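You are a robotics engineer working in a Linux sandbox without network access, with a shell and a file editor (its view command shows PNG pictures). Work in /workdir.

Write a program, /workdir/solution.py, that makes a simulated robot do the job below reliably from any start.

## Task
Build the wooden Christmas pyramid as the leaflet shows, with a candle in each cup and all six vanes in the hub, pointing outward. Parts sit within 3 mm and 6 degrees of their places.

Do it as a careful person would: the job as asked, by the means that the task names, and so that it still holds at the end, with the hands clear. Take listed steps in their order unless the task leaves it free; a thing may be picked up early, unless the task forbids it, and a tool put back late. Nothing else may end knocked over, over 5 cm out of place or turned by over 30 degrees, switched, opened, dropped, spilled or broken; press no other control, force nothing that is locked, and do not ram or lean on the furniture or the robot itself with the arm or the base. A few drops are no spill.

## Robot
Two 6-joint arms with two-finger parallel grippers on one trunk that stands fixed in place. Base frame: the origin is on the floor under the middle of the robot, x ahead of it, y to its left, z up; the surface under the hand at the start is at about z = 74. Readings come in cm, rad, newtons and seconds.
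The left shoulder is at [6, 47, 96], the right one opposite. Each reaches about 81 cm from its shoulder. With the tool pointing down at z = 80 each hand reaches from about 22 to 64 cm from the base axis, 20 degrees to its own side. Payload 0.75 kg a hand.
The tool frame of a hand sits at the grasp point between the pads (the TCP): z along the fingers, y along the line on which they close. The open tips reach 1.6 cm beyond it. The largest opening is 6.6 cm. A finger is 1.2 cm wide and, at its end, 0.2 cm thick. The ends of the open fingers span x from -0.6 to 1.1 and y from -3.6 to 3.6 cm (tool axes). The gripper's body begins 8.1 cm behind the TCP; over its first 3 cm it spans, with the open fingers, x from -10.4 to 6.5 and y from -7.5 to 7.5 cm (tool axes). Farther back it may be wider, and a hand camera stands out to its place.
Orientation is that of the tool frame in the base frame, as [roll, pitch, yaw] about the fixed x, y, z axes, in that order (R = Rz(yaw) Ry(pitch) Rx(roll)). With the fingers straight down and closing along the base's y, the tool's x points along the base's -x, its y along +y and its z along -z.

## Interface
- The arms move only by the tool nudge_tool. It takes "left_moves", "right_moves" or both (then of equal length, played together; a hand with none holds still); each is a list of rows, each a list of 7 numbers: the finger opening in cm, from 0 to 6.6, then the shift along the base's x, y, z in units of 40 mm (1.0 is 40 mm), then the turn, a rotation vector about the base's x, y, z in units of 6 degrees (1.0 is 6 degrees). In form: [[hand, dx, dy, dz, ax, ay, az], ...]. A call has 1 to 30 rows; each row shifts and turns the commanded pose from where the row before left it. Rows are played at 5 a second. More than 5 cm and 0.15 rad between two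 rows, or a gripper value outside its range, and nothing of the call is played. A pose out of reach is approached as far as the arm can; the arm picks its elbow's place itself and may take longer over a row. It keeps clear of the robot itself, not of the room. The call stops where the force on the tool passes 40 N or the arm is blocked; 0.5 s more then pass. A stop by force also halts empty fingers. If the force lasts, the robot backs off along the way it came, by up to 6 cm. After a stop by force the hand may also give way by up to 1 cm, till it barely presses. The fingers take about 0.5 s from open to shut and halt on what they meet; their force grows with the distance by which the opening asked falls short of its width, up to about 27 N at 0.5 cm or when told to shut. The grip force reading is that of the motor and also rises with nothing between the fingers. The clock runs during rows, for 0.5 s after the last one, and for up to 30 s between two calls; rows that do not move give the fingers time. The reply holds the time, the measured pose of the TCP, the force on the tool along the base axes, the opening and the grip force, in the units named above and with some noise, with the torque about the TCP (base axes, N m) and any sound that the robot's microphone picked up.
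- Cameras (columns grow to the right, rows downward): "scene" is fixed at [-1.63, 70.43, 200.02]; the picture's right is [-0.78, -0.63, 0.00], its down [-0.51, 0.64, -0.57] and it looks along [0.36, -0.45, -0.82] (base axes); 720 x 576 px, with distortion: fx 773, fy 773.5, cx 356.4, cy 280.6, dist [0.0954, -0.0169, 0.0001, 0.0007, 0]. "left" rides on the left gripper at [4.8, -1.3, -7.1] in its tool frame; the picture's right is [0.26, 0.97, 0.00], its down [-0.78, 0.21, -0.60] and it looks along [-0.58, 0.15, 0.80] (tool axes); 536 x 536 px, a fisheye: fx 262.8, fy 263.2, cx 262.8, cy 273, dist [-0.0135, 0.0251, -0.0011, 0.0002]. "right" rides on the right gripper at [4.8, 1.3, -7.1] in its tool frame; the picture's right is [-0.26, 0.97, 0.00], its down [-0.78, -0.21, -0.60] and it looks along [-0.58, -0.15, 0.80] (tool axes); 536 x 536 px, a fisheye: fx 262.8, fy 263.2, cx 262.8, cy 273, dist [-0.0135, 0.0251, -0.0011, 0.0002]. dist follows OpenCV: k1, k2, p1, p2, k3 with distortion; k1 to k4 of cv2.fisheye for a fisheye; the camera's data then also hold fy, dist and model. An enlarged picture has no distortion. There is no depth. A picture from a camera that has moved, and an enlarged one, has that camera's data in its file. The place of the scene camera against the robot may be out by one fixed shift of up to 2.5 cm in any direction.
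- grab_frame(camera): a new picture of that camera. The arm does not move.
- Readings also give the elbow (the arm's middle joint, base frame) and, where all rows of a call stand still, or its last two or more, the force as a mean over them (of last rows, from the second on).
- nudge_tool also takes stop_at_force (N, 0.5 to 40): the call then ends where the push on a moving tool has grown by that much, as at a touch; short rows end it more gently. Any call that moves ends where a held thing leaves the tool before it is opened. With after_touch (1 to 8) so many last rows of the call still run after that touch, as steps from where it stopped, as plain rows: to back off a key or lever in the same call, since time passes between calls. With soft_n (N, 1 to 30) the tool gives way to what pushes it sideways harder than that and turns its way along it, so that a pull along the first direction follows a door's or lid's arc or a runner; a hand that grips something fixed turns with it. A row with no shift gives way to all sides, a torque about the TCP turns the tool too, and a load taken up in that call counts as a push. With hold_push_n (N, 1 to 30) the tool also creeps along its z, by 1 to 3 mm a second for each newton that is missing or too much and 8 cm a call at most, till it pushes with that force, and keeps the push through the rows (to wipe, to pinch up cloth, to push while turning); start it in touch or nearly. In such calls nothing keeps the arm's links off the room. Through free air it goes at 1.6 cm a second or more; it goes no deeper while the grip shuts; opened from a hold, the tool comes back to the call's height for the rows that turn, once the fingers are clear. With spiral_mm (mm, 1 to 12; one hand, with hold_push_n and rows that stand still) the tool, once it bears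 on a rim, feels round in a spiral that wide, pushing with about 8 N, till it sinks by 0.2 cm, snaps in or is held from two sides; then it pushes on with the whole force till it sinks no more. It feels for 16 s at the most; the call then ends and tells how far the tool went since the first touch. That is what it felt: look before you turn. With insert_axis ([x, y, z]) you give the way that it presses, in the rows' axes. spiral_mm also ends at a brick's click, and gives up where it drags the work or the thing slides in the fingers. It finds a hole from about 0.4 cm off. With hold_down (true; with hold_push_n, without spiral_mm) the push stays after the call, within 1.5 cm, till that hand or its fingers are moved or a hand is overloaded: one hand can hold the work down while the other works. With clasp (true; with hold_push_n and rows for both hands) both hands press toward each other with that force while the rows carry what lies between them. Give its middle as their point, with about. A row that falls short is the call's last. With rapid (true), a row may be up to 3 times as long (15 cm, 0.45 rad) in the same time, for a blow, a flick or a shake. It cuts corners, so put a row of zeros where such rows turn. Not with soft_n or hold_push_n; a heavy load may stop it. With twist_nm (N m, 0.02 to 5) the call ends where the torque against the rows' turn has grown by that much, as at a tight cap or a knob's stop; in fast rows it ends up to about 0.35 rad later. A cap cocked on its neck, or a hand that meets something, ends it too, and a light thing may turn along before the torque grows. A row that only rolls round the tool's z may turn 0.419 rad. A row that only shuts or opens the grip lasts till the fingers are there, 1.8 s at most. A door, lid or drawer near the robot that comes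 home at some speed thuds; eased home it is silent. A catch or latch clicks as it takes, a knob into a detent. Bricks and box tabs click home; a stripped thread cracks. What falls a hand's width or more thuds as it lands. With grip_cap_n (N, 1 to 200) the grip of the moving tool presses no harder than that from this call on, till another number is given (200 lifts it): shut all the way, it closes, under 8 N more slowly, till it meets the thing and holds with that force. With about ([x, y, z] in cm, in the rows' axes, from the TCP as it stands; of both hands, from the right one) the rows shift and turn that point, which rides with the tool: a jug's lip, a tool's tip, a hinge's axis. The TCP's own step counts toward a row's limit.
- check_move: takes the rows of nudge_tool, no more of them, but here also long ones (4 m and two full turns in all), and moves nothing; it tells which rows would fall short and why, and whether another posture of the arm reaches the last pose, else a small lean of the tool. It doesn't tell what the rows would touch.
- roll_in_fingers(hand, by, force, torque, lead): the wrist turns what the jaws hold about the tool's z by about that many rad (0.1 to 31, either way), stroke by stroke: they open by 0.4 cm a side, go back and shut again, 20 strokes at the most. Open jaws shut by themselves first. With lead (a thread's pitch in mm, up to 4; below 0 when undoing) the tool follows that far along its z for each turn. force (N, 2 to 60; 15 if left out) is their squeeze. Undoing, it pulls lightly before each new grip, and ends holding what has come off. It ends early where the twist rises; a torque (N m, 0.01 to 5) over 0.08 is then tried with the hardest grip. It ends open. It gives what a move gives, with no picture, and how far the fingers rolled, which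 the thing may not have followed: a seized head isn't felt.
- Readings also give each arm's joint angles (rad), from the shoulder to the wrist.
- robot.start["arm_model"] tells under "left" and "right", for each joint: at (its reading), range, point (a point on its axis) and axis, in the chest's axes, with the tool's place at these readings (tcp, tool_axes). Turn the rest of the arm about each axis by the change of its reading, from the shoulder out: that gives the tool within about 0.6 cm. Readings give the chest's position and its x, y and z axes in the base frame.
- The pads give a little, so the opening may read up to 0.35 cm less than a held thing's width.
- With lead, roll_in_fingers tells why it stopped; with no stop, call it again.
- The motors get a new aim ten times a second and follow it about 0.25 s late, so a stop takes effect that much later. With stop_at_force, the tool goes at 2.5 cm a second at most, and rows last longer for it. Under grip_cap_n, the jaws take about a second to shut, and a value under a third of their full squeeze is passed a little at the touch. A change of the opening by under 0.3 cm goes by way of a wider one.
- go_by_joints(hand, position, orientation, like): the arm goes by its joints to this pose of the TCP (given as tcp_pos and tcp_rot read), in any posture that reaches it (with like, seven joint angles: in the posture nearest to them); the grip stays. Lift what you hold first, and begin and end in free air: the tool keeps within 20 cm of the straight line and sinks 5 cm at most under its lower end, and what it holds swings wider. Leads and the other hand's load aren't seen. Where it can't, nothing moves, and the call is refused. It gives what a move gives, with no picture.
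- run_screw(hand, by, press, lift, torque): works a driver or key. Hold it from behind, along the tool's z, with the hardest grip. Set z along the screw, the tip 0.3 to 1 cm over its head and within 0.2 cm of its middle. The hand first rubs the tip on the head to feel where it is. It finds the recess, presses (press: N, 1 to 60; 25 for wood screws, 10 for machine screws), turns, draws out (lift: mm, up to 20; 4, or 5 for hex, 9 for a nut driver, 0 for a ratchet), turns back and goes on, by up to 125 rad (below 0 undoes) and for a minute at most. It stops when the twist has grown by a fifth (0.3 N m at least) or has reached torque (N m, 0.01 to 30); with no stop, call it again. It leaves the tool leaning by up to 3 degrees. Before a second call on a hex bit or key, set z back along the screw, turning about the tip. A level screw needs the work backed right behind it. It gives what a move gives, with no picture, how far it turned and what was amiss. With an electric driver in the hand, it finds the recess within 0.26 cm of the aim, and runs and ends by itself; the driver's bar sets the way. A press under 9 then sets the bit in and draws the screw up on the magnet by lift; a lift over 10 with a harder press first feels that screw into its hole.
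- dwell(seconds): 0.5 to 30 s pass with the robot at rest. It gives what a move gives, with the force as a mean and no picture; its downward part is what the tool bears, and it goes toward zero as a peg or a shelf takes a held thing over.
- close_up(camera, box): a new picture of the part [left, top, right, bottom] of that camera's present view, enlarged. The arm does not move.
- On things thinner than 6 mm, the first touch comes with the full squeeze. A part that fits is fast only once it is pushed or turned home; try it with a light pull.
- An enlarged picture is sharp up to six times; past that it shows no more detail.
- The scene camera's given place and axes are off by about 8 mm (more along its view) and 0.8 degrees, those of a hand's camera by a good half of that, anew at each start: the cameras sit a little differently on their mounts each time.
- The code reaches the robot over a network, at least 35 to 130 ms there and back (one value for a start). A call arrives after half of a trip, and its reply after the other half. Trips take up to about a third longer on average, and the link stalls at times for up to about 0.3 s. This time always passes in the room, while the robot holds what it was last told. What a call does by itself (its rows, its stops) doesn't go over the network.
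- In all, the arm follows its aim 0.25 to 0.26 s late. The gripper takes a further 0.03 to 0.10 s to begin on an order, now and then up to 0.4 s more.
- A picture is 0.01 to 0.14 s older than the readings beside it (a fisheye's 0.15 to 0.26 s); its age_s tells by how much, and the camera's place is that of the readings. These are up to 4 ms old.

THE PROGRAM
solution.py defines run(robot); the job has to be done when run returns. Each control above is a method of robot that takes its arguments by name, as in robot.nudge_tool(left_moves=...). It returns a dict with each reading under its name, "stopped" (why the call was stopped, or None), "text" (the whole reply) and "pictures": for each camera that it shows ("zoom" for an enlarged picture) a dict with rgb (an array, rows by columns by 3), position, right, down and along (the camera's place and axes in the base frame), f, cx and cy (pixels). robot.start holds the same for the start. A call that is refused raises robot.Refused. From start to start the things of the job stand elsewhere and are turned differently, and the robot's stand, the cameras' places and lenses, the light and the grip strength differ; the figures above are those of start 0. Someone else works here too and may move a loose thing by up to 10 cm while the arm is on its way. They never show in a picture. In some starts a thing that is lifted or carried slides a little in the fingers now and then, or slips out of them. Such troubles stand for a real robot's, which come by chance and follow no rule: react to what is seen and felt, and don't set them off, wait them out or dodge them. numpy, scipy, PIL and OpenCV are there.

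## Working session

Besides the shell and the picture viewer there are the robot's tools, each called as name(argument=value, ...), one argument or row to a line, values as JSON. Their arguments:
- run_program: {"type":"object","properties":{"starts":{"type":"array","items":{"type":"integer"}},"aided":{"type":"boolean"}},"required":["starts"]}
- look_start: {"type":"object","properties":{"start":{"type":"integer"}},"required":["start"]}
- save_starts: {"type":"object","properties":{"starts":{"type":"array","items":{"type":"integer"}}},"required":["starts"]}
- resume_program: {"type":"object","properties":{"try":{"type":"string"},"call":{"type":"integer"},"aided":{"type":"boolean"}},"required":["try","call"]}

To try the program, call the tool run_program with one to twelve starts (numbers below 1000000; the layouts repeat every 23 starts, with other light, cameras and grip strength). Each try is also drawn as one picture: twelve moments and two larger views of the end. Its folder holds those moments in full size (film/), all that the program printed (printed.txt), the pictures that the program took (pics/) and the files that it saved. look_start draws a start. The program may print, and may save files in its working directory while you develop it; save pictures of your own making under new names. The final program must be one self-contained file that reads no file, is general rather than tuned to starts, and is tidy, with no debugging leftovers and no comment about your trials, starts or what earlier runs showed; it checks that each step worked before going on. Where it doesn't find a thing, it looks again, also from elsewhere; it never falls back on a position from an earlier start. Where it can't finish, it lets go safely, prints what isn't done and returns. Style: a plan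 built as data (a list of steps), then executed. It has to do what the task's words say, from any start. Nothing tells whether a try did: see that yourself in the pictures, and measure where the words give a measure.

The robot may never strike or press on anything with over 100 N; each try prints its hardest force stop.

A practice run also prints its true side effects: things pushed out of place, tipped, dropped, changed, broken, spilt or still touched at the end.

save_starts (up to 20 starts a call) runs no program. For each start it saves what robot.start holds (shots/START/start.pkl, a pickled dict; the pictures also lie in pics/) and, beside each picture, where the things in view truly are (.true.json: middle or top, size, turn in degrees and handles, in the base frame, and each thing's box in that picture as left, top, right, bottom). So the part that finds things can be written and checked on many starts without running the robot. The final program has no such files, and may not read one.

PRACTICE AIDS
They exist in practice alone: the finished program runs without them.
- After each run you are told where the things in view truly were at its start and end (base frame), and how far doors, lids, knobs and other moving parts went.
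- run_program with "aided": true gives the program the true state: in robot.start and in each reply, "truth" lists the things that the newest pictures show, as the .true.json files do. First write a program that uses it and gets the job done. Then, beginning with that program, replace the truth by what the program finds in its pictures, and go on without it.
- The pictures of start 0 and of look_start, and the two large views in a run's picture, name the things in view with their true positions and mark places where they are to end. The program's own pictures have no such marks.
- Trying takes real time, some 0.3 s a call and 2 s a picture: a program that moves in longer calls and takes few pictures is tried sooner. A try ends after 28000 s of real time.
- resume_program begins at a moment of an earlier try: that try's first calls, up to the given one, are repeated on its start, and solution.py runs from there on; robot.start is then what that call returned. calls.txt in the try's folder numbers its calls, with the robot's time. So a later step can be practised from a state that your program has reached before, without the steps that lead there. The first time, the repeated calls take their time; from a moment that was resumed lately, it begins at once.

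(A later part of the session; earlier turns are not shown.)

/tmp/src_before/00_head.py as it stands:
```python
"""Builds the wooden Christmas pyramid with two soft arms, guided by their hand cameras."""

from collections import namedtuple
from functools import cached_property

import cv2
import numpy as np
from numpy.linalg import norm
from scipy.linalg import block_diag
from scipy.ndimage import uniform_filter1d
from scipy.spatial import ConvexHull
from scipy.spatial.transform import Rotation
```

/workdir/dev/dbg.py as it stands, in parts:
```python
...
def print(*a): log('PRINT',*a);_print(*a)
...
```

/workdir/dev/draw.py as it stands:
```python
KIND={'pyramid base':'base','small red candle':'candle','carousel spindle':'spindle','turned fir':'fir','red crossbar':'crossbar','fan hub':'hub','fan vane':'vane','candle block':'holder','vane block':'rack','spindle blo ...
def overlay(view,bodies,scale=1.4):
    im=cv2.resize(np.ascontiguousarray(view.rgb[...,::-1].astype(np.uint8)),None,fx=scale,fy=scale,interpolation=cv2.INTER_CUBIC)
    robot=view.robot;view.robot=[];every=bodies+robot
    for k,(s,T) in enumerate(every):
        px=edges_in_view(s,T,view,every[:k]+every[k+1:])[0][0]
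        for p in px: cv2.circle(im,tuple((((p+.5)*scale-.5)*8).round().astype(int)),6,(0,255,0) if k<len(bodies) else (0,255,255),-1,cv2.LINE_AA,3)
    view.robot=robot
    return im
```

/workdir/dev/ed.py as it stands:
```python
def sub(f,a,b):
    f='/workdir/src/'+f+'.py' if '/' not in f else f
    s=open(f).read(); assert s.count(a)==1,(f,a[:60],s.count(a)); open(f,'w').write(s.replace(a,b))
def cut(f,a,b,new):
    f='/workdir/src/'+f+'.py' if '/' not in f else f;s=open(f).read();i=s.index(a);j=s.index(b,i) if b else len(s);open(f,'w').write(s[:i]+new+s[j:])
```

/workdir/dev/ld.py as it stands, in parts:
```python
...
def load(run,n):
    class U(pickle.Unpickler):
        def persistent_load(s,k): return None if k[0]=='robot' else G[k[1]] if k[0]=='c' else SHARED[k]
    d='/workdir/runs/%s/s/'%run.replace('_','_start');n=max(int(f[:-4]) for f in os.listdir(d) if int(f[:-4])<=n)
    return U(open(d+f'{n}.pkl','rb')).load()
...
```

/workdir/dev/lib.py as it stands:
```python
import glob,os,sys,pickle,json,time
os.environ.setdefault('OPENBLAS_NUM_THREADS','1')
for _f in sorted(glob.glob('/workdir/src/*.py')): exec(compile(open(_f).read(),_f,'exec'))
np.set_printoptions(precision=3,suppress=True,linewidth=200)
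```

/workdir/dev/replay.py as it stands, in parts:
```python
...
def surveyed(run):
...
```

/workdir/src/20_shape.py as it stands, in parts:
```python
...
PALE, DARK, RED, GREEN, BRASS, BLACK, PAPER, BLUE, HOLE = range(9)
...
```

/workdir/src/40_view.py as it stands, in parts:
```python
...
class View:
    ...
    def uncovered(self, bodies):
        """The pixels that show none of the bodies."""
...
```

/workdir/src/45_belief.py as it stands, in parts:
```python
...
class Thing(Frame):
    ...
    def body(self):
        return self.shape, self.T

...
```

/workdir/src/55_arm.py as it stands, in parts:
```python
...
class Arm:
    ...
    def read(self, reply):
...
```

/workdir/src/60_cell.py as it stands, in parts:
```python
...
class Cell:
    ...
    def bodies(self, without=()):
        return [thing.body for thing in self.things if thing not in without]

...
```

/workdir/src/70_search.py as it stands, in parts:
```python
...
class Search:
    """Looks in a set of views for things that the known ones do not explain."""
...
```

```bash
cd /workdir; cat src/70_search*; cat dev/replay.py; cat dev/synth.py; cat /tmp/r2.py
```

```text
# ---------------------------------------------------------------- finding things

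def on_table(shape, T, choice=None):
    """The resting pose nearest to T, of the first so many."""
    rest = min(shape.rests[:choice], key=lambda rest: abs(place(rest, shape.middle)[2] - place(T, shape.middle)[2])
               + 3 * (abs(rest[2, 2] - T[2, 2]) if shape.round else norm(rest[2, :3] - T[2, :3])))
    M = T[:3, :3] @ rest[:3, :3].T
    if shape.round and abs(rest[2, 2]) < 0.99:
        M = np.outer(T[:3, 2], rest[:3, 2])
    rest = pose(about_z(np.arctan2(M[1, 0] - M[0, 1], M[0, 0] + M[1, 1]))) @ rest
    return shifted(rest, (place(T, shape.middle) - place(rest, shape.middle)) * [1, 1, 0])


def lookalikes(shape, T):
    """Poses with much the same outline: the base may be turned by a quarter, a vane rolled about its length."""
    if shape is SHAPES["base"]:
        return [T, T @ pose(about_z(90 * DEG))]
    rolls = np.arange(4 if shape is SHAPES["vane"] else 1) * 90 * DEG
    return [T @ BLADE @ pose(turn(X * roll)) @ inverse(BLADE) for roll in rolls]


class Search:
    """Looks in a set of views for things that the known ones do not explain."""

    CORNER, CELL, COUNTS = np.array([14, -84, TABLE]), 0.4, np.array([230, 420, 70])

    def __init__(self, views, known):
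        self.views, self.known, self.grids = views, known, {}
        reds = [body for body in known if body[0].colour in (RED, DARK)]
        self.masks = [view.uncovered(known + view.robot) | view.uncovered(reds) & (view.materials[RED] > 128)
                      for view in views]
        self.floor = self.CORNER + np.stack(np.meshgrid(range(92), range(168), 0, indexing="ij"), -1)[:, :, 0]

    def votes(self, points, colour):
        """How many views show the colour at each point, and how many see the point at all."""
        return sum(np.array(view.votes(points, colour, mask), np.float32) for view, mask in zip(self.views, self.masks))

    def share(self, shape, T, colour):
        """How much of a body's place shows this colour."""
        yes, every = self.votes(place(T, shape.skin[:, :3] - 0.12 * shape.skin[:, 3:6]), colour)
        return yes.sum() / (every.sum() + 1)

    def nearness(self, points, limit):
        """Each point's distance from the known things, up to the limit."""
        distances = np.full(len(points), limit)
        for shape, T in self.known:
            local = unplace(T, points)
            near = shape.beyond(local) < limit
            distances[near] = np.minimum(distances[near], shape.distances(local[near]))
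        return distances

    def is_known(self, shape, T):
        """Whether a known thing of this shape has much the same place."""
        doubles = (place(inverse(at) @ T, shape.cloud) for other, at in self.known if other is shape)
        return any(np.median(shape.distances(points)) < 0.35 for points in doubles)

    def filled(self, points, colour):
        """From 0 to 1: how surely there is something of this colour at each point; below 0 inside known things."""
        if colour not in self.grids:
            self.grids[colour] = np.full(self.COUNTS.prod(), -128, np.int8)
        grid = self.grids[colour]
        cells = np.moveaxis(((points - self.CORNER) / self.CELL).astype(int), -1, 0)
        cells = np.ravel_multi_index(tuple(cells), self.COUNTS, mode="clip")
        new = np.unique(cells[grid[cells] == -128])
        centres = self.CORNER + (np.c_[np.unravel_index(new, self.COUNTS)] + 0.5) * self.CELL
        yes, every = self.votes(centres, colour)
        grid[new] = np.where(self.nearness(centres, 0.0) < -0.2, -30, 100 * (yes + 0.2) / (3 * every - 2 * yes + 0.7))
        return grid[cells] / 100 * (points[..., 2] > TABLE - 0.3)

    def table_outline(self):
        yes, every = self.votes(self.floor, BLUE)
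        blue = cv2.morphologyEx((yes > 0.5 * every).astype(np.uint8), cv2.MORPH_OPEN, np.ones((3, 3)))
        labels = cv2.connectedComponents(blue)[1]
        areas = np.bincount(labels.ravel(), blue.ravel())
        top = areas[labels] >= 0.12 * areas.max()
        return ConvexHull(cv2.boxPoints(cv2.minAreaRect(self.floor[top][:, :2].astype(np.float32)))).equations

    def scores(self, shape, R, p):
        """For a stack of poses: how well the shape is filled and the air beside it empty."""
        skin = shape.skin[np.random.default_rng(0).permutation(len(shape.skin))]
        kinds = skin[:, 6] * 2 + (np.abs(skin[:, 5]) > 0.7)
        skin = np.vstack([skin[kinds == kind][:40] for kind in np.unique(kinds)])
        total = 0
        for colour in np.unique(skin[:, 6]).astype(int):
            points, normals = np.split(skin[skin[:, 6] == colour, :6], 2, axis=1)
            air = points + (0.7 + shape.radius / 25) * normals
            inner, outer = (np.swapaxes(R @ v.T, 1, 2) + p[:, None] for v in (points - 0.12 * normals, air))
            weights = (shape.distances(air) > 0.4) * (1.01 - (R[:, 2] @ normals.T) ** 2)
            total = total + self.filled(inner, colour).mean(1) - 2 * (inner[..., 2] < TABLE - 0.3).mean(1)
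            total = total - 0.7 * (np.maximum(self.filled(outer, colour), 0) * weights).sum(1) / weights.sum(1)
        return total

    def guesses(self, shape, seeds, tilt):
        """Poses that score well, best first, from random trials that lean by about tilt."""
        def jolt(count, size):
            return Rotation.from_rotvec(RANDOM.normal(0, 1, (count, 3)) * size).as_matrix()

        def distinct(R, centres, scores, count):
            order = np.argsort(-scores)
            keys, kept = np.c_[centres[:, :2] / 3, R[:, :, 2] if shape.round else R[:, :, 0]], []
            while len(order) and len(kept) < count:
                kept.append(order[0])
                order = order[norm(keys[order] - keys[order[0]], axis=1) > 1]
            return kept

        def judged(R, centres):
            return self.scores(shape, R, centres - R @ shape.centre) - 0.1 * tilt * (centres[:, 2] - level)

        count = int(np.clip(30 * len(seeds), 1500, 5000))
        rests = np.array(shape.rests)
        rests = rests[RANDOM.integers(len(rests), size=count)]
        R = jolt(count, [tilt, tilt, 0]) @ jolt(count, 9 * Z) @ rests[:, :3, :3]
        hits = shape.skin[RANDOM.integers(len(shape.skin), size=count), :3]
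        centres = seeds[RANDOM.integers(len(seeds), size=count)] + (R @ (shape.centre - hits)[..., None])[..., 0]
        centres[:, 2] = rests[:, 2, :3] @ shape.centre + rests[:, 2, 3] + RANDOM.uniform(0, 4 * tilt, count)
        level = centres[:, 2].mean()
        best = distinct(R, centres, judged(R, centres), 40)
        R, centres = R[best], centres[best]
        for size in np.geomspace(1, 0.15, 16 if tilt else 8):
            size = size * (np.arange(20 * len(R)) % 20 > 0)[:, None] * [1, 1, 1]
            R = jolt(len(size), size * [tilt / 2, tilt / 2, 0.3]) @ R.repeat(20, 0)
            centres = centres.repeat(20, 0) + RANDOM.normal(0, size * [1, 1, tilt] * (0.4 + shape.radius / 12))
            scores = judged(R, centres)
            best = scores.reshape(-1, 20).argmax(1) + np.arange(0, len(R), 20)
            R, centres, scores = R[best], centres[best], scores[best]
        best = distinct(R, centres, scores, 7)
        return [pose(R[k], centres[k] - R[k] @ shape.centre) for k in best if scores[k] > 0.1]

    def check(self, shape, T, tilt, nested=0.3):
        """Fit the edges in the best views; give a mark from 0 to 1 and the pose."""
        def worth(pair):
            view, mask = pair
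            pixels = view.project(unplace(view.T, place(T, shape.cloud)))
            u, v = pixels[view.holds(pixels)].astype(int).T
            return -mask[v, u].sum() / norm(view.T[:3, 3] - T[:3, 3])

        views = [view for view, _ in sorted(zip(self.views, self.masks), key=worth)[:4]]
        size = 0.3 + shape.radius / 40
        cov = spread([size, size, 0.05 + 0.7 * tilt], [0.008 + 0.3 * tilt] * 2 + [0.7 / shape.radius], T[:3, :3])
        about = adjoint(pose(p=shape.middle))
        found = fit(shape, T, about @ cov @ about.T, views, self.known)
        if found is None or found.seen < 0.25 or self.is_known(shape, found.T):
            return 0, T
        body, rest = [(shape, found.T)], on_table(shape, found.T)
        room = clearance(body, self.known, 1.5)
        overlap = -min(room + nested, headroom(body) + 0.3, 0)
        floating = ramp(room, 0.5, 1.5) * ramp((place(found.T, shape.middle) - place(rest, shape.middle))[2], 0.6, 1.2)
        bare = max(self.share(shape, found.T, BLUE) - 0.03, 0)
        return found.quality - 0.5 * overlap - 0.4 * floating - 2 * bare, found.T

    def trials(self, shape, spots):
        """Tilts to try, each with the points over the spots at which the shape's colour shows."""
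        spots = np.vstack([spots + RANDOM.uniform(-0.5, 0.5, spots.shape) + z * Z for z in (0.9, 1.1, 2, 3.3)])
        seeds, lean = spots[self.filled(spots, shape.colour) > 0.45], 0.6 * shape.portable
        return [(0, seeds), (lean, seeds), (lean, seeds[self.nearness(seeds, 4.0) < 4])]

    def find(self, shape, inside, likely=()):
        """The best mark and pose for a thing of this shape; inside tells how deep points lie in the area to search."""
        def best():
            return max(found, key=lambda pair: pair[0])

        found = [(0, None)]
        for T in likely:
            for tilt in (0, 0.4) if self.share(shape, T, shape.colour) > 0.25 else ():
                mark, twin = self.check(shape, T, tilt, 3)
                found.append((mark - 0.25 * tilt, twin))
        for enough, border in ((0.7, 1.5), (0.62, 0), (0.55, 1), (0.55, -1)):
            for tilt, seeds in self.trials(shape, self.floor[(inside(self.floor) > border) & (best()[0] < enough)]):
                for T in self.guesses(shape, seeds, tilt) if len(seeds) and best()[0] < enough else ():
                    for twin in lookalikes(shape, T) if best()[0] < 0.7 else ():
                        mark, twin = self.check(shape, twin if tilt else on_table(shape, twin), tilt)
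                        found.append((mark - 0.08 * tilt - ramp(inside(place(twin, shape.middle)), -1, -5), twin))
        return best()


"""Rebuild a cell from a clean run's wide pictures (readings from the pictures' camera data)."""
exec(open('/workdir/dev/lib.py').read());exec(open('/workdir/dev/draw.py').read())
class Fake:
    def __init__(s,start): s.start=start
def cam(p):
    return pose(Rotation.from_matrix(np.c_[p['right'],p['down'],p['along']]).as_matrix(),p['position'])
def wide(cell,run,n):
    f=glob.glob('/workdir/runs/%s/pics/%03d_*.png'%(run.replace('_','_start'),n))[0];hand=f.split('_')[-1][:-4]
    p=json.load(open(f[:-3]+'json'));p['rgb']=cv2.imread(f)[...,::-1];s=cell.robot.start
    mount=inverse(pose(Rotation.from_euler('xyz',s[hand+'_tcp_rot']).as_matrix(),s[hand+'_tcp_pos']))@cam(s['pictures'][hand]);r={}
    for h in SIDE:
        T=cam(p)@inverse(mount) if h==hand else forward(h,PARK);q=joints_for(h,T)
        r.update({h+'_joint angles':np.insert(q,2,0),h+'_tcp_pos':T[:3,3],h+'_tcp_rot':Rotation.from_matrix(T[:3,:3]).as_euler('xyz'),h+'_gripper_width':6.6})
    cell.reply=r;cell.recall(r);v=View(p,cell.arms[hand].balance);v.arm=cell.arms[hand];v.readings=r;v.n=n;cell.situate(v);return v
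def surveyed(run):
    cell=Cell(Fake(pickle.load(open('/workdir/shots/%s/start.pkl'%run.split('_')[1],'rb'))));views=[]
    for arm in cell.arms.values():
        ns=sorted(int(os.path.basename(f).split('_')[0]) for f in glob.glob('/workdir/runs/%s/pics/*_%s.png'%(run.replace('_','_start'),arm.hand)))[1:7]
        own=[wide(cell,run,n) for n in ns]
        for shape, T in finger_bodies(np.eye(4), WIDE):
            finger = Frame(cell.belief, arm, T, spread(0.03, 0.004))
            revisit(cell, own, lambda view: cell.measure(finger, shape, view, []))
        views+=own
    find_base(cell,views);take_stock(cell,views)
    return cell,views
def sheet(views,bodies,cols=2,scale=1.3):
    ims=[overlay(v,bodies,scale) for v in views];ims+=[0*ims[0]]*(-len(ims)%cols)
    cv2.imwrite('/workdir/m.png',np.vstack([np.hstack(ims[i:i+cols]) for i in range(0,len(ims),cols)]))
"""Paint parts that have come to rest on other things into real pictures and see whether the search finds them."""
import sys;ARGS=sys.argv[1:]
exec(open('/workdir/dev/replay.py').read());import copy
run='053_512';cell,V=surveyed(run)
for st in PLAN[:4]:
    t=next(t for t in cell.all('candle') if not t.seat);s=free_seats(cell,st)[0];t.parent,t.local,t.seat=s.host,s.local,s
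sp=cell.all('spindle')[0];sp.handled=True;sp.found=False
SETS=[[wide(cell,run,n) for n in ns] for ns in [(318,322,326,331),(375,378,381,386),(430,434,438,442),(484,487,490,494),(538,543,547,551),(594,597,601,605)]]
for S in SETS: take_stock(cell,S,np.array([60,42,75.]))
for S in SETS: revisit(cell,S)
RGB={PALE:(205,160,105),RED:(150,42,42),GREEN:(55,105,58),DARK:(105,72,58)}
def rays(v):
    u=(np.stack(np.meshgrid(np.arange(v.size[0]),np.arange(v.size[1])),-1)-v.centre)/v.focal;r=norm(u,axis=-1,keepdims=True)+1e-9;a=r
    for _ in range(5): a=r/np.polyval([*v.dist[3::-1],1],np.minimum(a*a,2.5))
    return np.concatenate([u/r*np.sin(a),np.cos(a)],-1)
RAYS=rays(V[0])
def cast(shape,T,eye,D):
    e=unplace(T,eye);d=D@T[:3,:3];depth=np.full(len(D),1e9);N=np.zeros((len(D),3))
    for P in shape.solids:
        rate=d@P[:,:3].T+1e-12;cut=(-P[:,:3]@e-P[:,3])/rate;en=np.where(rate<0,cut,0);k=en.argmax(1);en=en.max(1)
        hit=(en<np.where(rate>0,cut,1e8).min(1))&(en<depth);depth[hit]=en[hit];N[hit]=P[k[hit],:3]@T[:3,:3].T
    return depth,N
def paint(v,shape,T,rng):
    w=copy.copy(v);w.__dict__.pop('materials',None);m=~v.uncovered([(shape,T)]);D=RAYS[m]@v.T[:3,:3].T;eye=v.T[:3,3]+rng.normal(0,.06,3)
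    if not m.any(): return w
    depth,N=cast(shape,T,eye,D);front=np.min([cast(*b,eye,D)[0] for b in cell.bodies()+v.robot[:2]],0)
    a=np.zeros(m.shape,np.float32);a[m]=depth<np.minimum(front,1e8);c=np.zeros_like(v.rgb)
    c[m]=np.array(RGB[shape.colour])*(.75+.3*N@unit([-.3,.3,1]))[:,None]*a[m][:,None]*v.arm.balance
    w.rgb=v.rgb*(1-cv2.GaussianBlur(a,(0,0),1.))[...,None]+cv2.GaussianBlur(c,(0,0),1.);return w
def rested(shape,rng):
    hosts=[t for t in cell.things if t.kind in('stand','crossbar','fir','base','holder')];B=cell.bodies()
    while 1:
        h=hosts[rng.integers(len(hosts))];p=place(h.T,h.shape.cloud[rng.integers(len(h.shape.cloud))])+rng.normal(0,1.5,3)
        if norm(p[:2]-[54,42])>24: continue
        R=Rotation.from_quat(rng.normal(size=4)).as_matrix() if rng.random()<.5 else turn(rng.normal(0,.3,3))@about_z(rng.uniform(0,7));p[2]=83
        def at(R,p): return pose(R,p-R@shape.centre)
        def ok(T): return headroom([(shape,T)])>0 and clearance([(shape,T)],B,.1)>0.0
        if not ok(at(R,p)): continue
        for s in np.geomspace(.5,.04,900):
            q=p+rng.normal(0,s,3)*[.4,.4,1];q[2]=p[2]-abs(q[2]-p[2]);Q=turn(rng.normal(0,s/4,3))@R
            if ok(at(Q,q)): R,p=Q,q
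        T=at(R,p)
        if p[2]<79.5 and apart(T,on_table(shape,T))>2: return T
rng=np.random.default_rng(int(ARGS[0]));n=int(ARGS[1]);fails=[]
for kind in ARGS[2:]:
    shape=SHAPES[kind];out=[];t0=time.time()
    for i in range(n):
        T=rested(shape,rng);mid=place(T,shape.middle);res=''
        def inside(P): return np.min([cell.inland(P),FARTHEST-P[...,0],23-norm((P-mid-[4,3,0])[...,:2],axis=-1)],0)
        for j in range(3):
            views=[paint(v,shape,T,rng) for v in SETS[(i+j)%len(SETS)]];Sx=Search(views,cell.bodies())
            mark,F=Sx.find(shape,inside)
            good=F is not None and shape.distances(place(inverse(T)@F,shape.cloud)).max()<.7
            res+=('+' if good else 'W') if mark>FOUND else '-'
            if res[-1]=='+': break
        if res[-1]!='+':
            res+='(true %.2f tilt %.0f at %s)'%(Sx.check(shape,T,.1)[0],angle(T[:3,2],Z)/DEG,mid.round());fails.append(np.hstack([cv2.resize(v.rgb[...,::-1],(400,400)) for v in views]))
        out.append(res)
    print(kind,'%.0fs'%(time.time()-t0),*out,flush=True)
cv2.imwrite('/workdir/synth%s.png'%ARGS[0],np.vstack(fails[:3]+[np.hstack([cv2.resize(v.rgb[...,::-1],(400,400)) for v in views])]))
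exec(open('/workdir/dev/replay.py').read())
run='053_512';t0=time.time();cell,V=surveyed(run);print(time.time()-t0,[t.kind for t in cell.kit if not t.found])
print({k:(s.middle.round(1),s.centre.round(1)) for k,s in SHAPES.items()})
for st in PLAN[:4]:
    t=next(t for t in cell.all('candle') if not t.seat);s=free_seats(cell,st)[0];t.parent,t.local,t.seat=s.host,s.local,s
sp=cell.all('spindle')[0];sp.handled=True
for ns in [(318,322,326,331),(375,378,381,386),(430,434,438,442),(484,487,490,494),(538,543,547,551),(594,597,601,605),(648,651,655,658),(702,705,709,713)]:
    sp.found=False;t0=time.time()
    views=[wide(cell,run,n) for n in ns]
    take_stock(cell,views,np.array([60,42,75.]));print(ns,sp.found,sp.middle,angle(sp.T[:3,2],Z)/DEG,'%.0fs'%(time.time()-t0),[t.kind for t in cell.kit if not t.found],flush=True)
    if sp.found: sheet(views,cell.bodies());print([l.action+l.arm.hand for l in Transfer(cell,sp,free_seats(cell,PLAN[4])).solve()])
```

```bash
cd /workdir; cat src/72_survey.py; cat src/40_view.py; cat dev/lib.py; cat dev/ed.py
```

```text
STATIONS = [(34, 14, 103, -15, 0), (46, 12, 105, -45, 15), (50, 30, 104, -25, 10),
            (50, 48, 104, -10, 5), (36, 54, 103, 15, -5), (33, 34, 102, -60, 0)]
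FOUND, FARTHEST = 0.45, 80.0


def station(hand, x, y, z, yaw, lean):
    R = about_z(-SIDE[hand] * yaw * DEG) @ about_y(np.pi - lean * DEG)
    return pose(R, [x, -SIDE[hand] * y, z])


def overview(arm, stray=0.0):
    """Wide views from above one arm's half of the table."""
    park(arm.partner)
    views = []
    for numbers in STATIONS:
        T = station(arm.hand, *(numbers + stray * RANDOM.uniform(-1, 1, 5) * [6, 7, 0, 40, 10]))
        if slack(joints_for(arm.hand, T)) > 0 and find_route(arm, T):
            travel(arm, T)
            views.append(arm.cell.picture(arm))
    return views


def revisit(cell, views, measure=lambda view: None):
    """Measure in earlier views, then place their cameras by all that is known."""
    for action in (measure, cell.situate):
        for view in views:
            cell.recall(view.readings)
            action(view)
    cell.recall(cell.reply)


def usual_places(cell, kind):
    """The free holes in the block in which parts of this kind come, and their free seats."""
    block, holes = HOMES.get(kind, (None, []))
    seats = [Seat(thing, hole, None) for thing in cell.all(block) for hole in holes]
    if any(thing.handled and thing.kind == kind for thing in cell.kit):
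        seats += free_seats(cell, next(step for step in PLAN if step.part == kind))
    return [seat for seat in seats if all(norm(seat.T[:3, 3] - thing.T[:3, 3]) > 1 for thing in cell.all(kind))]


def discover(cell, thing, views, near=None, least=FOUND):
    """Look for a thing in the views and, if it is there, note its place."""
    def inside(points):
        depths = [cell.inland(points)] + ([] if thing.kind == "leaflet" else [FARTHEST - points[..., 0]])
        return np.min(depths + ([] if near is None else [23 - norm((points - near)[..., :2], axis=-1)]), axis=0)

    seats, count = usual_places(cell, thing.kind), len(SLOTS) if thing.kind == "hub" else 2
    likely = [seat.T @ T for seat in seats for T in (SYMMETRIES["hub"][:4] if thing.kind == "hub" else [np.eye(4)])]
    riders = [other.body for other in cell.kit if other.found and thing in other.stack[1:]]
    mark, T = Search(views, cell.bodies() + riders).check(*thing.body, 0, 3) if riders else (0, None)
    if mark <= least:
        mark, T = Search(views, cell.bodies()).find(thing.shape, inside, likely)
    if mark > least:
        if any(other.parent is thing for other in cell.kit):
            T = min((T @ pose(about_z(2 * np.pi * k / count)) for k in range(count)), key=lambda T: apart(T, thing.T))
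        thing.lay(T, 0.4)
        for seat in seats:
            if seat.holds(thing, 0.8, 15):
                thing.seat, at, doubt = (seat, T, 0.2) if seat.mouths else (None, seat.T, 0.05)
                thing.put(seat.host, at, [0.1, 0.1, doubt], 0.03, seat.T)
        thing.found, thing.origin = True, thing.T
        revisit(cell, views, lambda view: cell.track(thing, view))


def take_stock(cell, views, near=None):
    """Strike off the things that have gone from their places, and look for all that are missing."""
    gone = []
    revisit(cell, views, lambda view: gone.extend(cell.scan(view)))
    for thing in gone:
        thing.found = gone.count(thing) < 2
    for thing in cell.kit:
        if not thing.found:
            discover(cell, thing, views, near)


def find_base(cell, views):
    """Find the base in a single view, bring all views into agreement on it, and let them decide where its posts are."""
    cell.table = Search(views, []).table_outline()
    base, best = cell.kit[0], (0, None)
    for view in sorted(views, key=lambda view: abs(view.T[1, 3]))[:6]:
        if best[0] < 0.65:
            found = Search([view], []).find(base.shape, cell.inland)
            best = max(best, found, key=lambda pair: pair[0])
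    mark, T = best
    for _ in range(2 if mark > FOUND else 0):
        if apart(T, base.T) > 5:
            base.lay(T, 2.0)
            base.found, base.origin = True, base.T
            views.sort(key=lambda view: norm(view.T[:3, 3] - base.middle))
            revisit(cell, views, lambda view: cell.track(base, view))
            cell.table = Search(views, cell.bodies()).table_outline()
            T = max(lookalikes(*base.body), key=lambda twin: Search(views, []).check(base.shape, twin, 0)[0])
    return base.found


def survey(cell):
    """Learn where the cameras sit, how the readings err and where everything lies."""
    views = []
    for arm in cell.arms.values():
        arm.glide(shifted(arm.T, Z * max(0.5, 103 - arm.T[2, 3])), 2)
    for stray in (0, 1, 1):
        fresh = []
        for arm in cell.arms.values():
            own = overview(arm, stray)
            for shape, T in finger_bodies(np.eye(4), WIDE):
                finger = Frame(cell.belief, arm, T, spread(0.03, 0.004))
                revisit(cell, own, lambda view: cell.measure(finger, shape, view, []))
            fresh += own
        views = fresh + views[:6]
        if cell.things or find_base(cell, views):
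            take_stock(cell, views)
        if all(thing.found for thing in cell.kit if thing.shape.portable or thing.kind == "base"):
            break


# ---------------------------------------------------------------- pictures

LENS_RIM, PALM_RIM = 1.03, 0.6
FINGER_TINT = np.array([1.08, 1.0, 0.92])


def likeness(rgb):
    """How well colours match each material, along a new last axis."""
    level = np.log(rgb + np.float32(8))
    rg, gb, light = level[..., 0] - level[..., 1], level[..., 1] - level[..., 2], rgb.max(-1)
    return np.stack([
        ramp(rg + gb, 0.12, 0.28) * ramp(rg + 0.4 * gb, 0.05, 0.13) * ramp(gb - rg, -0.2, -0.05),
        ramp(rg, 0.03, 0.15) * ramp(rg - gb, 0.85, 0.6) * ramp(gb - rg, 0.3, 0.1),
        ramp(rg - gb, 0.22, 0.45) * ramp(rg, 0.22, 0.42),
        ramp(gb - rg, 0.2, 0.4) * ramp(rg, -0.02, -0.12),
        ramp(gb - rg, 0.1, 0.3) * ramp(gb, 0.35, 0.6) * ramp(rg, -0.15, -0.05),
        ramp(light, 100, 70) * ramp(np.abs(rg) + np.abs(gb), 0.5, 0.3),
        ramp(light, 100, 140) * ramp(rg + gb, -0.1, 0) * ramp(rg + gb, 0.6, 0.45),
        ramp(rg + gb, -0.04, -0.12) * ramp(gb, 0.08, 0.03) * ramp(light, 60, 90),
        np.ones_like(rg)], -1)


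class View:
    """One picture with its lens and, once situated, the place of its camera."""

    def __init__(self, picture, balance=1.0):
        self.arm = self.readings = self.T = self.robot = None
        self.rgb = cv2.GaussianBlur(np.asarray(picture["rgb"], np.float32), (0, 0), 0.7) * np.float32(balance)
        self.size = np.array(self.rgb.shape[1::-1])
        self.focal = np.array([picture["f"], picture.get("fy", picture["f"])])
        self.centre = np.array([picture["cx"], picture["cy"]])
        self.fisheye = picture.get("model") == "fisheye"
        self.dist = picture.get("dist")

    @cached_property
    def materials(self):
        return np.moveaxis(likeness(self.rgb) * 255, -1, 0).astype(np.uint8)

    def project(self, points):
        """Pixels of points in the camera's axes."""
        flat, depth, k = points[..., :2], points[..., 2:], self.dist
        if self.fisheye:
            r = norm(flat, axis=-1, keepdims=True) + 1e-9
            a = np.arctan2(r, depth)
            flat = flat / r * a * np.polyval([*k[3::-1], 1], np.minimum(a * a, 2.5))
        else:
            flat = flat / np.maximum(depth, 0.01)
            if k is not None:
                r2 = np.minimum((flat * flat).sum(-1, keepdims=True), 1.5)
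                skew = np.array([k[3], k[2]])
                flat = flat * (1 + k[0] * r2 + k[1] * r2 * r2 + 2 * (flat @ skew)[..., None]) + r2 * skew
        return flat * self.focal + self.centre

    def holds(self, pixels, border=3):
        inside = ((pixels > border) & (pixels < self.size - 1 - border)).all(-1)
        if self.fisheye:
            angles = (pixels - self.centre) / self.focal
            inside &= (norm(angles, axis=-1) < LENS_RIM) & (angles[..., 1] < PALM_RIM)
        return inside

    def uncovered(self, bodies):
        """The pixels that show none of the bodies."""
        mask = np.ones(self.size[::-1], np.uint8)
        for shape, T in bodies:
            for hull in shape.hulls:
                if len(hull) <= 16:
                    hull = (hull[:, None] + hull).reshape(-1, 3) / 2
                points = place(inverse(self.T) @ T, hull)
                points = points[points[:, 2] > 0.15 * norm(points, axis=1)]
                if len(points):
                    outline = cv2.convexHull(self.project(points).round().astype(np.int32))
                    cv2.polylines(cv2.fillConvexPoly(mask, outline, 0), [outline], True, 0, 3)
        return mask > 0

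    def white_balance(self, fingers):
        """Colour gains that take out most of the cast that shows on the black fingers."""
        pixels = np.argwhere(~self.uncovered(fingers))
        cast = np.median(self.rgb[tuple(pixels[self.holds(pixels[:, ::-1])].T)], axis=0) / FINGER_TINT + 1
        return np.clip(cast.mean() / cast, 0.8, 1.25) ** 0.7

    def votes(self, points, colour, mask):
        """How well the colour shows at each point, and whether the point is in view and on the mask."""
        pixels = self.project(unplace(self.T, points).astype(np.float32))
        u, v = np.moveaxis(np.clip(pixels + 0.5, 0, self.size - 1).astype(int), -1, 0)
        seen = self.holds(pixels) & mask[v, u]
        return seen * self.materials[colour][v, u] / 255, seen

    def sample(self, pixels):
        flat = pixels.reshape(len(pixels), -1, 2).astype(np.float32)
        found = cv2.remap(self.rgb, flat, None, cv2.INTER_LINEAR, borderMode=cv2.BORDER_REPLICATE)
        return found.reshape(*pixels.shape[:-1], 3)

    def frames(self, points, along, side):
        """Pixel, outward normal in the picture and pixels per cm for edge points in the camera's axes."""
        pixels = self.project(points)
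        normals = unit(self.project(points + 1e-3 * along) - pixels)[:, ::-1] * [1, -1]
        scale = ((self.project(points + 1e-3 * side) - pixels) * normals).sum(1) * 1e3
        return pixels, normals * np.sign(scale)[:, None], np.abs(scale)

    def edges_near(self, pixels, normals, colour, rim, reach):
        """The likeliest edges on each normal: their offsets in pixels and their weights."""
        steps = np.arange(-reach - 5, reach + 6)
        lines = pixels[:, None] + steps[:, None] * normals[:, None]
        beside = (normals[:, ::-1] * [1, -1])[:, None, None] * np.array([-2.5, -0.8, 0.8, 2.5])[:, None]
        strips = self.sample(lines[:, :, None] + beside)
        profile = strips.mean(2)
        level = uniform_filter1d(profile, 13, axis=1, mode="nearest")[:, 1:-1] + 14

        def contrast(change):
            grey = change.mean(-1, keepdims=True)
            return np.sqrt(grey[..., 0] ** 2 + 3 * ((change - grey) ** 2).sum(-1))

        change = profile[:, 2:] - profile[:, :-2]
        level = level[:, 4:-4]
        before, power, after = (contrast(change[:, 4 + k:change.shape[1] - 4 + k] / level) for k in (-1, 0, 1))
        askew = contrast((strips[:, 5:-5, 3] - strips[:, 5:-5, 0]) / level) / 2.5
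        match = likeness(profile)[np.arange(len(pixels)), :, colour]
        inner, outer = match[:, 2:-8], match[:, 8:-2]
        match = np.where(rim[:, None], inner * (1 - 0.5 * outer), 0.6 * np.minimum(inner, outer))
        match = np.where(colour[:, None] == HOLE, change[:, 4:-4].sum(-1) < 0, match)
        weight = (0.06 + match) * power ** 2 / (power ** 2 + 0.008) * ramp(askew / (power + 1e-6), 0.7, 0.3)
        weight *= (power > before) & (power >= after) & (power > 0.03)
        offset = steps[5:-5] + np.clip((after - before) / (2 * (2 * power - before - after) + 1e-6), -0.5, 0.5)
        best = np.argsort(-weight, axis=1)[:, :4]
        return np.take_along_axis(offset, best, 1), np.take_along_axis(weight, best, 1)


import glob,os,sys,pickle,json,time
os.environ.setdefault('OPENBLAS_NUM_THREADS','1')
for _f in sorted(glob.glob('/workdir/src/*.py')): exec(compile(open(_f).read(),_f,'exec'))
np.set_printoptions(precision=3,suppress=True,linewidth=200)
def sub(f,a,b):
    f='/workdir/src/'+f+'.py' if '/' not in f else f
    s=open(f).read(); assert s.count(a)==1,(f,a[:60],s.count(a)); open(f,'w').write(s.replace(a,b))
def cut(f,a,b,new):
    f='/workdir/src/'+f+'.py' if '/' not in f else f;s=open(f).read();i=s.index(a);j=s.index(b,i) if b else len(s);open(f,'w').write(s[:i]+new+s[j:])
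```

```bash
cd /workdir; cat src/00_head.py src/30_parts.py src/32_steps.py src/90_run.py
```

```text
"""Builds the wooden Christmas pyramid with two soft arms, guided by their hand cameras.

PLAN lists the leaflet's steps. The robot first surveys the table and fits models of the parts to its pictures;
one Kalman filter holds the places of all things together with the errors of the arms and the cameras.
For each step it plans a chain of grips, carries the part to its seat, inserts it while the other hand watches,
and checks that it sits right. After a setback it frees its hands, looks again and plans anew.
"""

from collections import Counter, namedtuple
from contextlib import suppress
from functools import cached_property
from itertools import product

import cv2
import numpy as np
from numpy.linalg import norm
from scipy.linalg import block_diag
from scipy.ndimage import uniform_filter1d
from scipy.spatial import ConvexHull
from scipy.spatial.transform import Rotation

# ---------------------------------------------------------------- the kit

KIT = ["base", "leaflet", "fir", "crossbar", "spindle", "rack", "holder",
       *["candle"] * 4, "hub", "stand", *["vane"] * 6]
BASE_RADIUS = 10.97
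CUPS = 9.2 * ring(4, 0.5)
CUP_FLOOR, CUP_RIM = 2.2, 3.7
POST_X, POST_SHOULDER, POST_TOP = 6.4, 16.5, 18.1
SPINDLE_LENGTH, CAROUSEL_TOP = 19.8, 2.4
HUB_TOP, HUB_BORE, TAB = 2.2, 2.75, 1.9
SLOTS = [pose(turn(Z * k * 60 * DEG)) @ pose(p=[3.4, 0, HUB_TOP]) for k in range(6)]
RACK_SLOTS = [pose(turn(Z * 90 * DEG), [x, 0, 2.6]) for x in np.arange(-12.5, 13, 5)]
CANDLE_HOLES = [pose(p=[x, 0, 0.5]) for x in (-6, -2, 2, 6)]
HOMES = {"candle": ("holder", CANDLE_HOLES),
         "vane": ("rack", [slot @ pose(turn(Z * way)) for slot in RACK_SLOTS for way in (0, np.pi)])}
BLADE = pose(turn(X * 32 * DEG), [0, 0, 0.9])


def make_shapes():
    base = Shape().turned([(BASE_RADIUS, 0), (BASE_RADIUS, 1.35), (10.49, 2.2)], DARK)
    for at in CUPS:
        base.turned([(1.43, 2.24), (1.43, 2.32), (1.04, 2.32), (1.04, CUP_RIM)], BRASS, at).bore(at + CUP_RIM * Z, 0.72)
    for x in (-POST_X, POST_X):
        base.turned([(0.89, 2.2), (0.89, 4), (0.65, 4.7), (0.85, 7), (0.65, 14), (0.89, 15), (0.89, POST_SHOULDER),
                     (0.39, POST_SHOULDER), (0.39, 17.96), (0.26, POST_TOP)], PALE, x * X)
    base.turned([(1.075, 2.2), (1.075, CUP_RIM)], BRASS).bore(CUP_RIM * Z, 0.515)
    candle = Shape().turned([(0.59, 0), (0.69, 0.12), (0.69, 6.4), (0.2, 7.2)], RED)
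    spindle = Shape().turned([(0.36, 0), (0.49, 0.14), (0.49, 1.6), (4.79, 1.6), (4.79, CAROUSEL_TOP),
                              (0.49, CAROUSEL_TOP), (0.49, 19.66), (0.36, SPINDLE_LENGTH)], PALE)
    fir = Shape().turned([(2.6, 0), (2.6, 0.88), (1.98, 2), (2.2, 2), (2.2, 2.88), (1.62, 4), (1.8, 4), (1.8, 4.88),
                          (1.18, 6), (1.3, 6), (1.3, 6.88), (0.7, 8)], GREEN).bore(8 * Z, 0.56).bore(0 * Z, 0.6, -Z)
    bar = Shape().box([-8, -1.3, 0], [8, 1.3, 1.2], RED)
    for x, radius in ((-POST_X, 0.45), (0, 0.57), (POST_X, 0.45)):
        bar.bore(x * X + 1.2 * Z, radius)
    hub = Shape().turned([(4.6, 0), (4.6, 2.11), (4.5, HUB_TOP), (1.09, HUB_TOP), (1.09, 4.58), (0.4, 5.2)], DARK)
    for slot in SLOTS:
        hub.slot(slot, 1.46, 0.47)
    vane = Shape().box([-0.9, -0.585, 0], [1.5, 0.585, 1.6], PALE, 0.06)
    vane.box([-0.7, -0.18, -TAB], [0.7, 0.18, 0], PALE, 0.05)
    half = [(1.49, 0.55), (7.39, 2.1), (8.91, 1.43), (9.2, 1.0)]
    vane.prism([(x, -y) for x, y in half] + half[::-1], -0.13, 0.13, PALE, BLADE, 0.04)
    rack = Shape().box([-14.5, -2, 0], [14.5, 2, 0.5], PALE, 0.05)
    rack.box([-14.5, -1.75, 0.5], [14.5, 1.75, 2.6], PALE, 0.05)
    for slot in RACK_SLOTS:
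        rack.slot(slot, 1.55, 0.5)
    holder = Shape().box([-8.5, -2.2, 0], [8.5, 2.2, 2], PALE)
    for hole in CANDLE_HOLES:
        holder.bore(hole[:3, 3] + 1.5 * Z, 0.82)
    stand = Shape().box([-3.5, -3.5, 0], [3.5, 3.5, 2], PALE).bore(2 * Z, 0.62)
    propped = pose(turn(-Y * 61.5 * DEG), 0.2 * Z)
    leaflet = Shape().prism([(0, -21), (29.7, -21), (29.7, 21), (0, 21)], 0, 0.1, PAPER, propped)
    leaflet.skin = [skin[(skin[:, 2] < 4) & (skin[:, 5] > -0.1)] for skin in leaflet.skin]
    easel = [(0.2, 0), (18, 0), (18, 0.3), (12, 21)]
    leaflet.hulls.append(np.array([(x, y, z) for x, z in easel for y in (-20.9, 20.9)]))
    shapes = dict(base=base, candle=candle, spindle=spindle, fir=fir, crossbar=bar, hub=hub, vane=vane,
                  rack=rack, holder=holder, stand=stand, leaflet=leaflet)
    for part in (candle, spindle, fir, bar, hub, vane):
        part.portable = True
    spindle.rocking = vane.rocking = 0.02
    hub.play, vane.play, candle.play = np.array([0.015, 0.015, 0.04]), np.full(3, 0.015), np.full(3, 0.003)
    return {kind: shape.done() for kind, shape in shapes.items()}


SHAPES = make_shapes()
# ---------------------------------------------------------------- the leaflet's steps

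Step = namedtuple("Step", "name part host places mouths")
CUP_SEATS = [pose(p=cup + CUP_FLOOR * Z) for cup in CUPS]
PLAN = [
    *[Step(f"candle {k + 1} in a cup", "candle", "base", CUP_SEATS, [CUP_RIM - CUP_FLOOR]) for k in range(4)],
    Step("spindle in the bearing", "spindle", "base", [pose(p=CUP_FLOOR * Z)], [14.6, CUP_RIM - CUP_FLOOR]),
    Step("fir over the spindle", "fir", "base", [pose(p=(CUP_FLOOR + CAROUSEL_TOP) * Z)],
         [SPINDLE_LENGTH - CAROUSEL_TOP]),
    Step("crossbar on the posts", "crossbar", "base", [pose(p=POST_SHOULDER * Z)],
         [CUP_FLOOR + SPINDLE_LENGTH - POST_SHOULDER, POST_TOP - POST_SHOULDER]),
    Step("hub on the spindle", "hub", "base", [pose(p=(CUP_FLOOR + SPINDLE_LENGTH - HUB_BORE) * Z)], [HUB_BORE]),
    *[Step(f"vane {k + 1} in the hub", "vane", "hub", SLOTS, [TAB]) for k in range(6)],
]


class Seat(namedtuple("Seat", "host local mouths spin", defaults=[0.0])):
    """A part's place on its host, once that is turned by spin.

    The mouths are the heights above it at which the part, on its way down, enters something or goes over it.
    """

    @property
    def T(self):
        return self.host.T @ pose(about_z(self.spin)) @ self.local

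    def holds(self, thing, height=0.28, degrees=6.0):
        """Whether the thing is in this seat, and neither higher nor more tilted than that."""
        there = inverse(self.T) @ thing.T
        spin = 0 if thing.shape.round else min(angle(there[:3, 0], T[:3, 0]) for T in SYMMETRIES[thing.kind])
        engaged = norm(there[:2, 3]) < 0.8 and spin < 15 * DEG
        return engaged and -0.8 < there[2, 3] < height and angle(there[:3, 2], Z) < degrees * DEG


def free_seats(cell, step):
    taken = [thing.seat.local for thing in cell.all(step.part) if thing.seat]
    return [Seat(host, local, step.mouths) for host in cell.all(step.host) for local in step.places
            if not any(local is T for T in taken)]


# ---------------------------------------------------------------- working through the plan

PATIENCE = 50


def plan_step(cell, step):
    """A part for a step, and the legs of its way if there is one."""
    seats, loose = free_seats(cell, step), [thing for thing in cell.all(step.part) if not thing.seat]
    if not seats or not loose:
        wanted = [under for thing in cell.kit if thing.kind in (step.host, step.part) for under in thing.stack]
        raise Lost(next(thing for thing in wanted if not thing.found))
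    loose = [thing for thing in loose if thing.grip] or [thing for thing in loose if thing.handled] or loose
    loose.sort(key=lambda thing: len(thing.failures) - clearance([thing.body], cell.bodies([thing]), 5.0) / 3)
    if step.host == "base":
        seats = [max(seats, key=lambda seat: seat.T[0, 3])]
    elif len(seats) < len(SLOTS) and not loose[0].grip:
        seats += turned_seats(seats)
    for thing in loose * 2:
        legs = Transfer(cell, thing, seats).solve()
        if legs:
            return thing, legs
    return loose[0], []


def advance(cell, step):
    """Do the next leg of a step, or what has to come before it."""
    thing, legs = plan_step(cell, step)
    seats, slide = free_seats(cell, step), None
    if step.part == "candle" and not (thing.grip and legs):
        slide = easier_stand(cell, thing, [[seat] for seat in seats], 0.6)
    elif not legs:
        slide = easier_stand(cell, thing, [seats], 10)
    if slide:
        slide_base(*slide)
    elif legs and legs[-1].target.spin:
        turn_hub(cell, legs[-1].target.host, np.clip(legs[-1].target.spin, -75 * DEG, 75 * DEG))
    elif legs:
        ACTIONS[legs[0].action](legs[0], thing)
    elif thing.grip:
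        put_aside(thing.parent)
    elif thing.parent:
        raise Lost(thing)
    else:
        rake(cell, thing)


def undone(cell):
    """The steps whose parts are not in their seats."""
    seated, steps = [thing.kind for thing in cell.kit if thing.seat and thing.found], []
    for step in PLAN:
        if step.part in seated:
            seated.remove(step.part)
        else:
            steps.append(step)
    return steps


def free_hands(cell):
    """Take the hands away from what they touch; give the part that has slipped out of one, if any."""
    fallen = None
    for arm in sorted(cell.arms.values(), key=lambda arm: bool(arm.held)):
        thing = arm.held
        if thing:
            arm.jaws(0)
        if thing and arm.width < EMPTY:
            fallen, thing.grip = thing, None
            thing.lay(on_table(thing.shape, thing.T), 2.0)
        if arm.held:
            lift_clear(arm, 0)
        elif Space(arm).room(arm.T, arm.width) < 0.5:
            let_go(arm, arm.opening)
    return fallen


def find_in_hand(thing):
    """Look from two sides at a part that has shifted in the fingers; if that doesn't find it, lay it down."""
    arm = thing.parent
    for jolt in (1.5, 3.0, 5.0):
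        go_and_watch(arm.partner, place(thing.T, thing.shape.cloud[::9] * 1.2), others=[arm.camera.T[:3, 3]])
        points = place(thing.T, thing.shape.middle + 1.5 * (thing.shape.corners - thing.shape.middle))
        marks = [arm.cell.track(thing, arm.cell.picture(eye, points), jolt) or 0 for eye in (arm.partner, arm)]
        if max(marks) > 0.65:
            return
    put_aside(arm)


def back_off(arm):
    """Draw a blocked arm back; give the thing that it most likely met."""
    others = [thing for thing in arm.cell.things if not thing.grip]
    nearest = min(others, key=lambda thing: clearance(arm.bodies, [thing.body], 20.0))
    space, retreats = Space(arm), (shifted(arm.T, LIFT * Z), backed(arm.T, LIFT), arm.T)
    arm.glide(max(retreats, key=lambda T: space.room(T, arm.width, arm.cargo, 1.0)), 0.6)
    return nearest.stack[-1]


def recover(cell, setback):
    lost = free_hands(cell) or getattr(setback, "thing", None)
    if isinstance(setback, Blocked) and not lost:
        lost = back_off(setback.arm)
    if isinstance(setback, Proud):
        press_home(cell, setback.thing)
    elif lost and lost.grip:
        find_in_hand(lost)
    elif lost:
        look_for(cell, lost)


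def build(cell):
    """Do the steps in their order and look the result over; give up on a step that keeps failing."""
    setback, effort = None, Counter()
    while max(effort.values(), default=0) < PATIENCE:
        steps = undone(cell)
        effort[len(steps)] += 1
        try:
            if setback:
                recover(cell, setback)
                setback = None
            elif steps:
                advance(cell, steps[0])
            else:
                inspect(cell)
                return
        except (Setback, cell.robot.Refused, ValueError) as trouble:
            print("Setback:", trouble)
            setback = trouble


def withdraw(cell):
    """Lay down whatever is still held and take both hands out of the way."""
    for arm in sorted(cell.arms.values(), key=lambda arm: not arm.held) * 3:
        with suppress(Setback, cell.robot.Refused):
            free_hands(cell)
            if arm.held:
                put_aside(arm)
            park(arm)


def report(cell):
    faults = [step.name for step in undone(cell)]
    pressed = [thing for thing in cell.things if thing.seat and thing.nudges]
    faults += [f"{thing.kind} pushed fully home" for thing in pressed if not thing.seat.holds(thing)]
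    print("Not done: " + ", ".join(faults) if faults else "The pyramid is built.")


def run(robot):
    cell = Cell(robot)
    try:
        for _ in range(3):
            with suppress(Setback):
                survey(cell)
            if cell.things:
                build(cell)
                break
    finally:
        withdraw(cell)
        report(cell)
```

```bash
cd /workdir; cp -r src bak/src_m; python3 - <<'E'
exec(open('dev/ed.py').read())
cut('70_search','        reds = [body for body in known','        self.floor = ','        self.masks = [self.unexplained(view) for view in views]\n')
sub('70_search','''    def votes(self, points, colour):
''','''    def unexplained(self, view):
        """The pixels that show no known thing, or a colour that it plainly hasn't."""
        def clear_of(colour):
            return view.uncovered([body for body in self.known if body[0].colour == colour])

        shows = view.materials > 128
        return (view.uncovered(self.known + view.robot) | shows[GREEN] & clear_of(GREEN)
                | shows[RED] & clear_of(RED) & (clear_of(DARK) | ~shows[DARK]))

    def votes(self, points, colour):
''')
E
sed -n 20,45p src/70_search.py
cat > /tmp/reg.py <<'E'
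import sys;ARGS=sys.argv[1:]
exec(open('/workdir/dev/replay.py').read())
for run in ARGS:
    t0=time.time()
    try:
        cell,V=surveyed(run)
    except Exception as e:
        print(run,'ERR',repr(e),flush=True);continue
    truth=[]
    for f in glob.glob('/workdir/shots/%s/pics/*.true.json'%run.split('_')[1]):
        truth+=[json.load(open(f))]
    S=Search(V,cell.bodies())
    extra=[int((m&~v.uncovered([cell.kit[0].body])).sum()) for v,m in zip(V,S.masks)]
    print(run,'%.0fs'%(time.time()-t0),'missing',[t.kind for t in cell.kit if not t.found],'px over base',max(extra),flush=True)
    pickle.dump([(t.kind,t.found,t.T,t.middle) for t in cell.kit],open('/tmp/reg_%s.pkl'%run,'wb'))
E
ls runs | grep -E '^05[13]' | tr '\n' ' '; ls shots/500 shots/500/pics; head -c 900 shots/500/pics/000_scene.true.json
```

```text
class Search:
    """Looks in a set of views for things that the known ones do not explain."""

    CORNER, CELL, COUNTS = np.array([14, -84, TABLE]), 0.4, np.array([230, 420, 70])

    def __init__(self, views, known):
        self.views, self.known, self.grids = views, known, {}
        self.masks = [self.unexplained(view) for view in views]
        self.floor = self.CORNER + np.stack(np.meshgrid(range(92), range(168), 0, indexing="ij"), -1)[:, :, 0]

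    def unexplained(self, view):
        """The pixels that show no known thing, or a colour that it plainly hasn't."""
        def clear_of(colour):
            return view.uncovered([body for body in self.known if body[0].colour == colour])

        shows = view.materials > 128
        return (view.uncovered(self.known + view.robot) | shows[GREEN] & clear_of(GREEN)
                | shows[RED] & clear_of(RED) & (clear_of(DARK) | ~shows[DARK]))

    def votes(self, points, colour):
        """How many views show the colour at each point, and how many see the point at all."""
        return sum(np.array(view.votes(points, colour, mask), np.float32) for view, mask in zip(self.views, self.masks))

    def share(self, shape, T, colour):
051_start463 051_start500 051_start501 051_start502 051_start503 051_start504 051_start505 051_start506 051_start507 051_start508 051_start509 051_start510 053_start512 053_start513 053_start514 053_start515 053_start516 053_start517 053_start518 053_start519 053_start520 053_start521 053_start522 053_start534 shots/500:
pics
start.pkl

shots/500/pics:
000_left.json
000_left.png
000_left.true.json
000_right.json
000_right.png
000_right.true.json
000_scene.json
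000_scene.png
000_scene.true.json
{"time_s": 0.0, "things": [{"name": "pyramid base", "centre": [59.5, 6.6, 83.0], "size": [22.0, 22.0, 18.1], "yaw": 89.0, "tilt": 0, "foot_top_z": [74.0, 92.1], "box": [234, 149, 375, 321]}, {"name": "small red candle", "centre": [39.5, 41.6, 78.1], "size": [1.4, 1.4, 7.2], "yaw": -86.0, "tilt": 0, "foot_top_z": [74.5, 81.7], "box": [364, 485, 377, 514]}, {"name": "small red candle", "centre": [39.8, 37.6, 78.1], "size": [1.4, 1.4, 7.2], "yaw": -86.0, "tilt": 0, "foot_top_z": [74.5, 81.7], "box": [370, 452, 383, 481]}, {"name": "small red candle", "centre": [40.1, 33.7, 78.1], "size": [1.4, 1.4, 7.2], "yaw": -86.0, "tilt": 0, "foot_top_z": [74.5, 81.7], "box": [375, 420, 388, 450]}, {"name": "small red candle", "centre": [40.4, 29.7, 78.1], "size": [1.4, 1.4, 7.2], "yaw": -86.0, "tilt": 0, "foot_top_z": [74.5, 81.7], "box": [381, 392, 394, 421]}, {"name": "carousel spindle", "centre": [5
```

```bash
cd /workdir; (python3 /tmp/reg.py 051_463 051_50{0,1,2,3,4,5,6,7,8,9} 051_510 > /tmp/regA.txt 2>&1 &); python3 /tmp/reg.py 053_51{2,3,4,5,6,7,8,9} 053_52{0,1,2} 053_534 > /tmp/regB.txt 2>&1; sleep 15; cat /tmp/regA.txt /tmp/regB.txt
```

```text
051_463 18s missing [] px over base 0
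051_500 18s missing ['stand'] px over base 0
051_501 15s missing [] px over base 0
051_502 15s missing [] px over base 0
051_503 16s missing [] px over base 0
051_504 17s missing ['stand'] px over base 0
051_505 13s missing [] px over base 0
051_506 15s missing [] px over base 0
051_507 19s missing ['stand'] px over base 0
051_508 11s missing [] px over base 0
051_509 15s missing [] px over base 0
051_510 23s missing [] px over base 0
053_512 17s missing [] px over base 0
053_513 17s missing [] px over base 0
053_514 13s missing [] px over base 0
053_515 12s missing [] px over base 0
053_516 11s missing [] px over base 0
053_517 16s missing [] px over base 0
053_518 13s missing [] px over base 0
053_519 40s missing [] px over base 0
053_520 17s missing [] px over base 0
053_521 14s missing [] px over base 0
053_522 9s missing [] px over base 0
053_534 14s missing [] px over base 0
```

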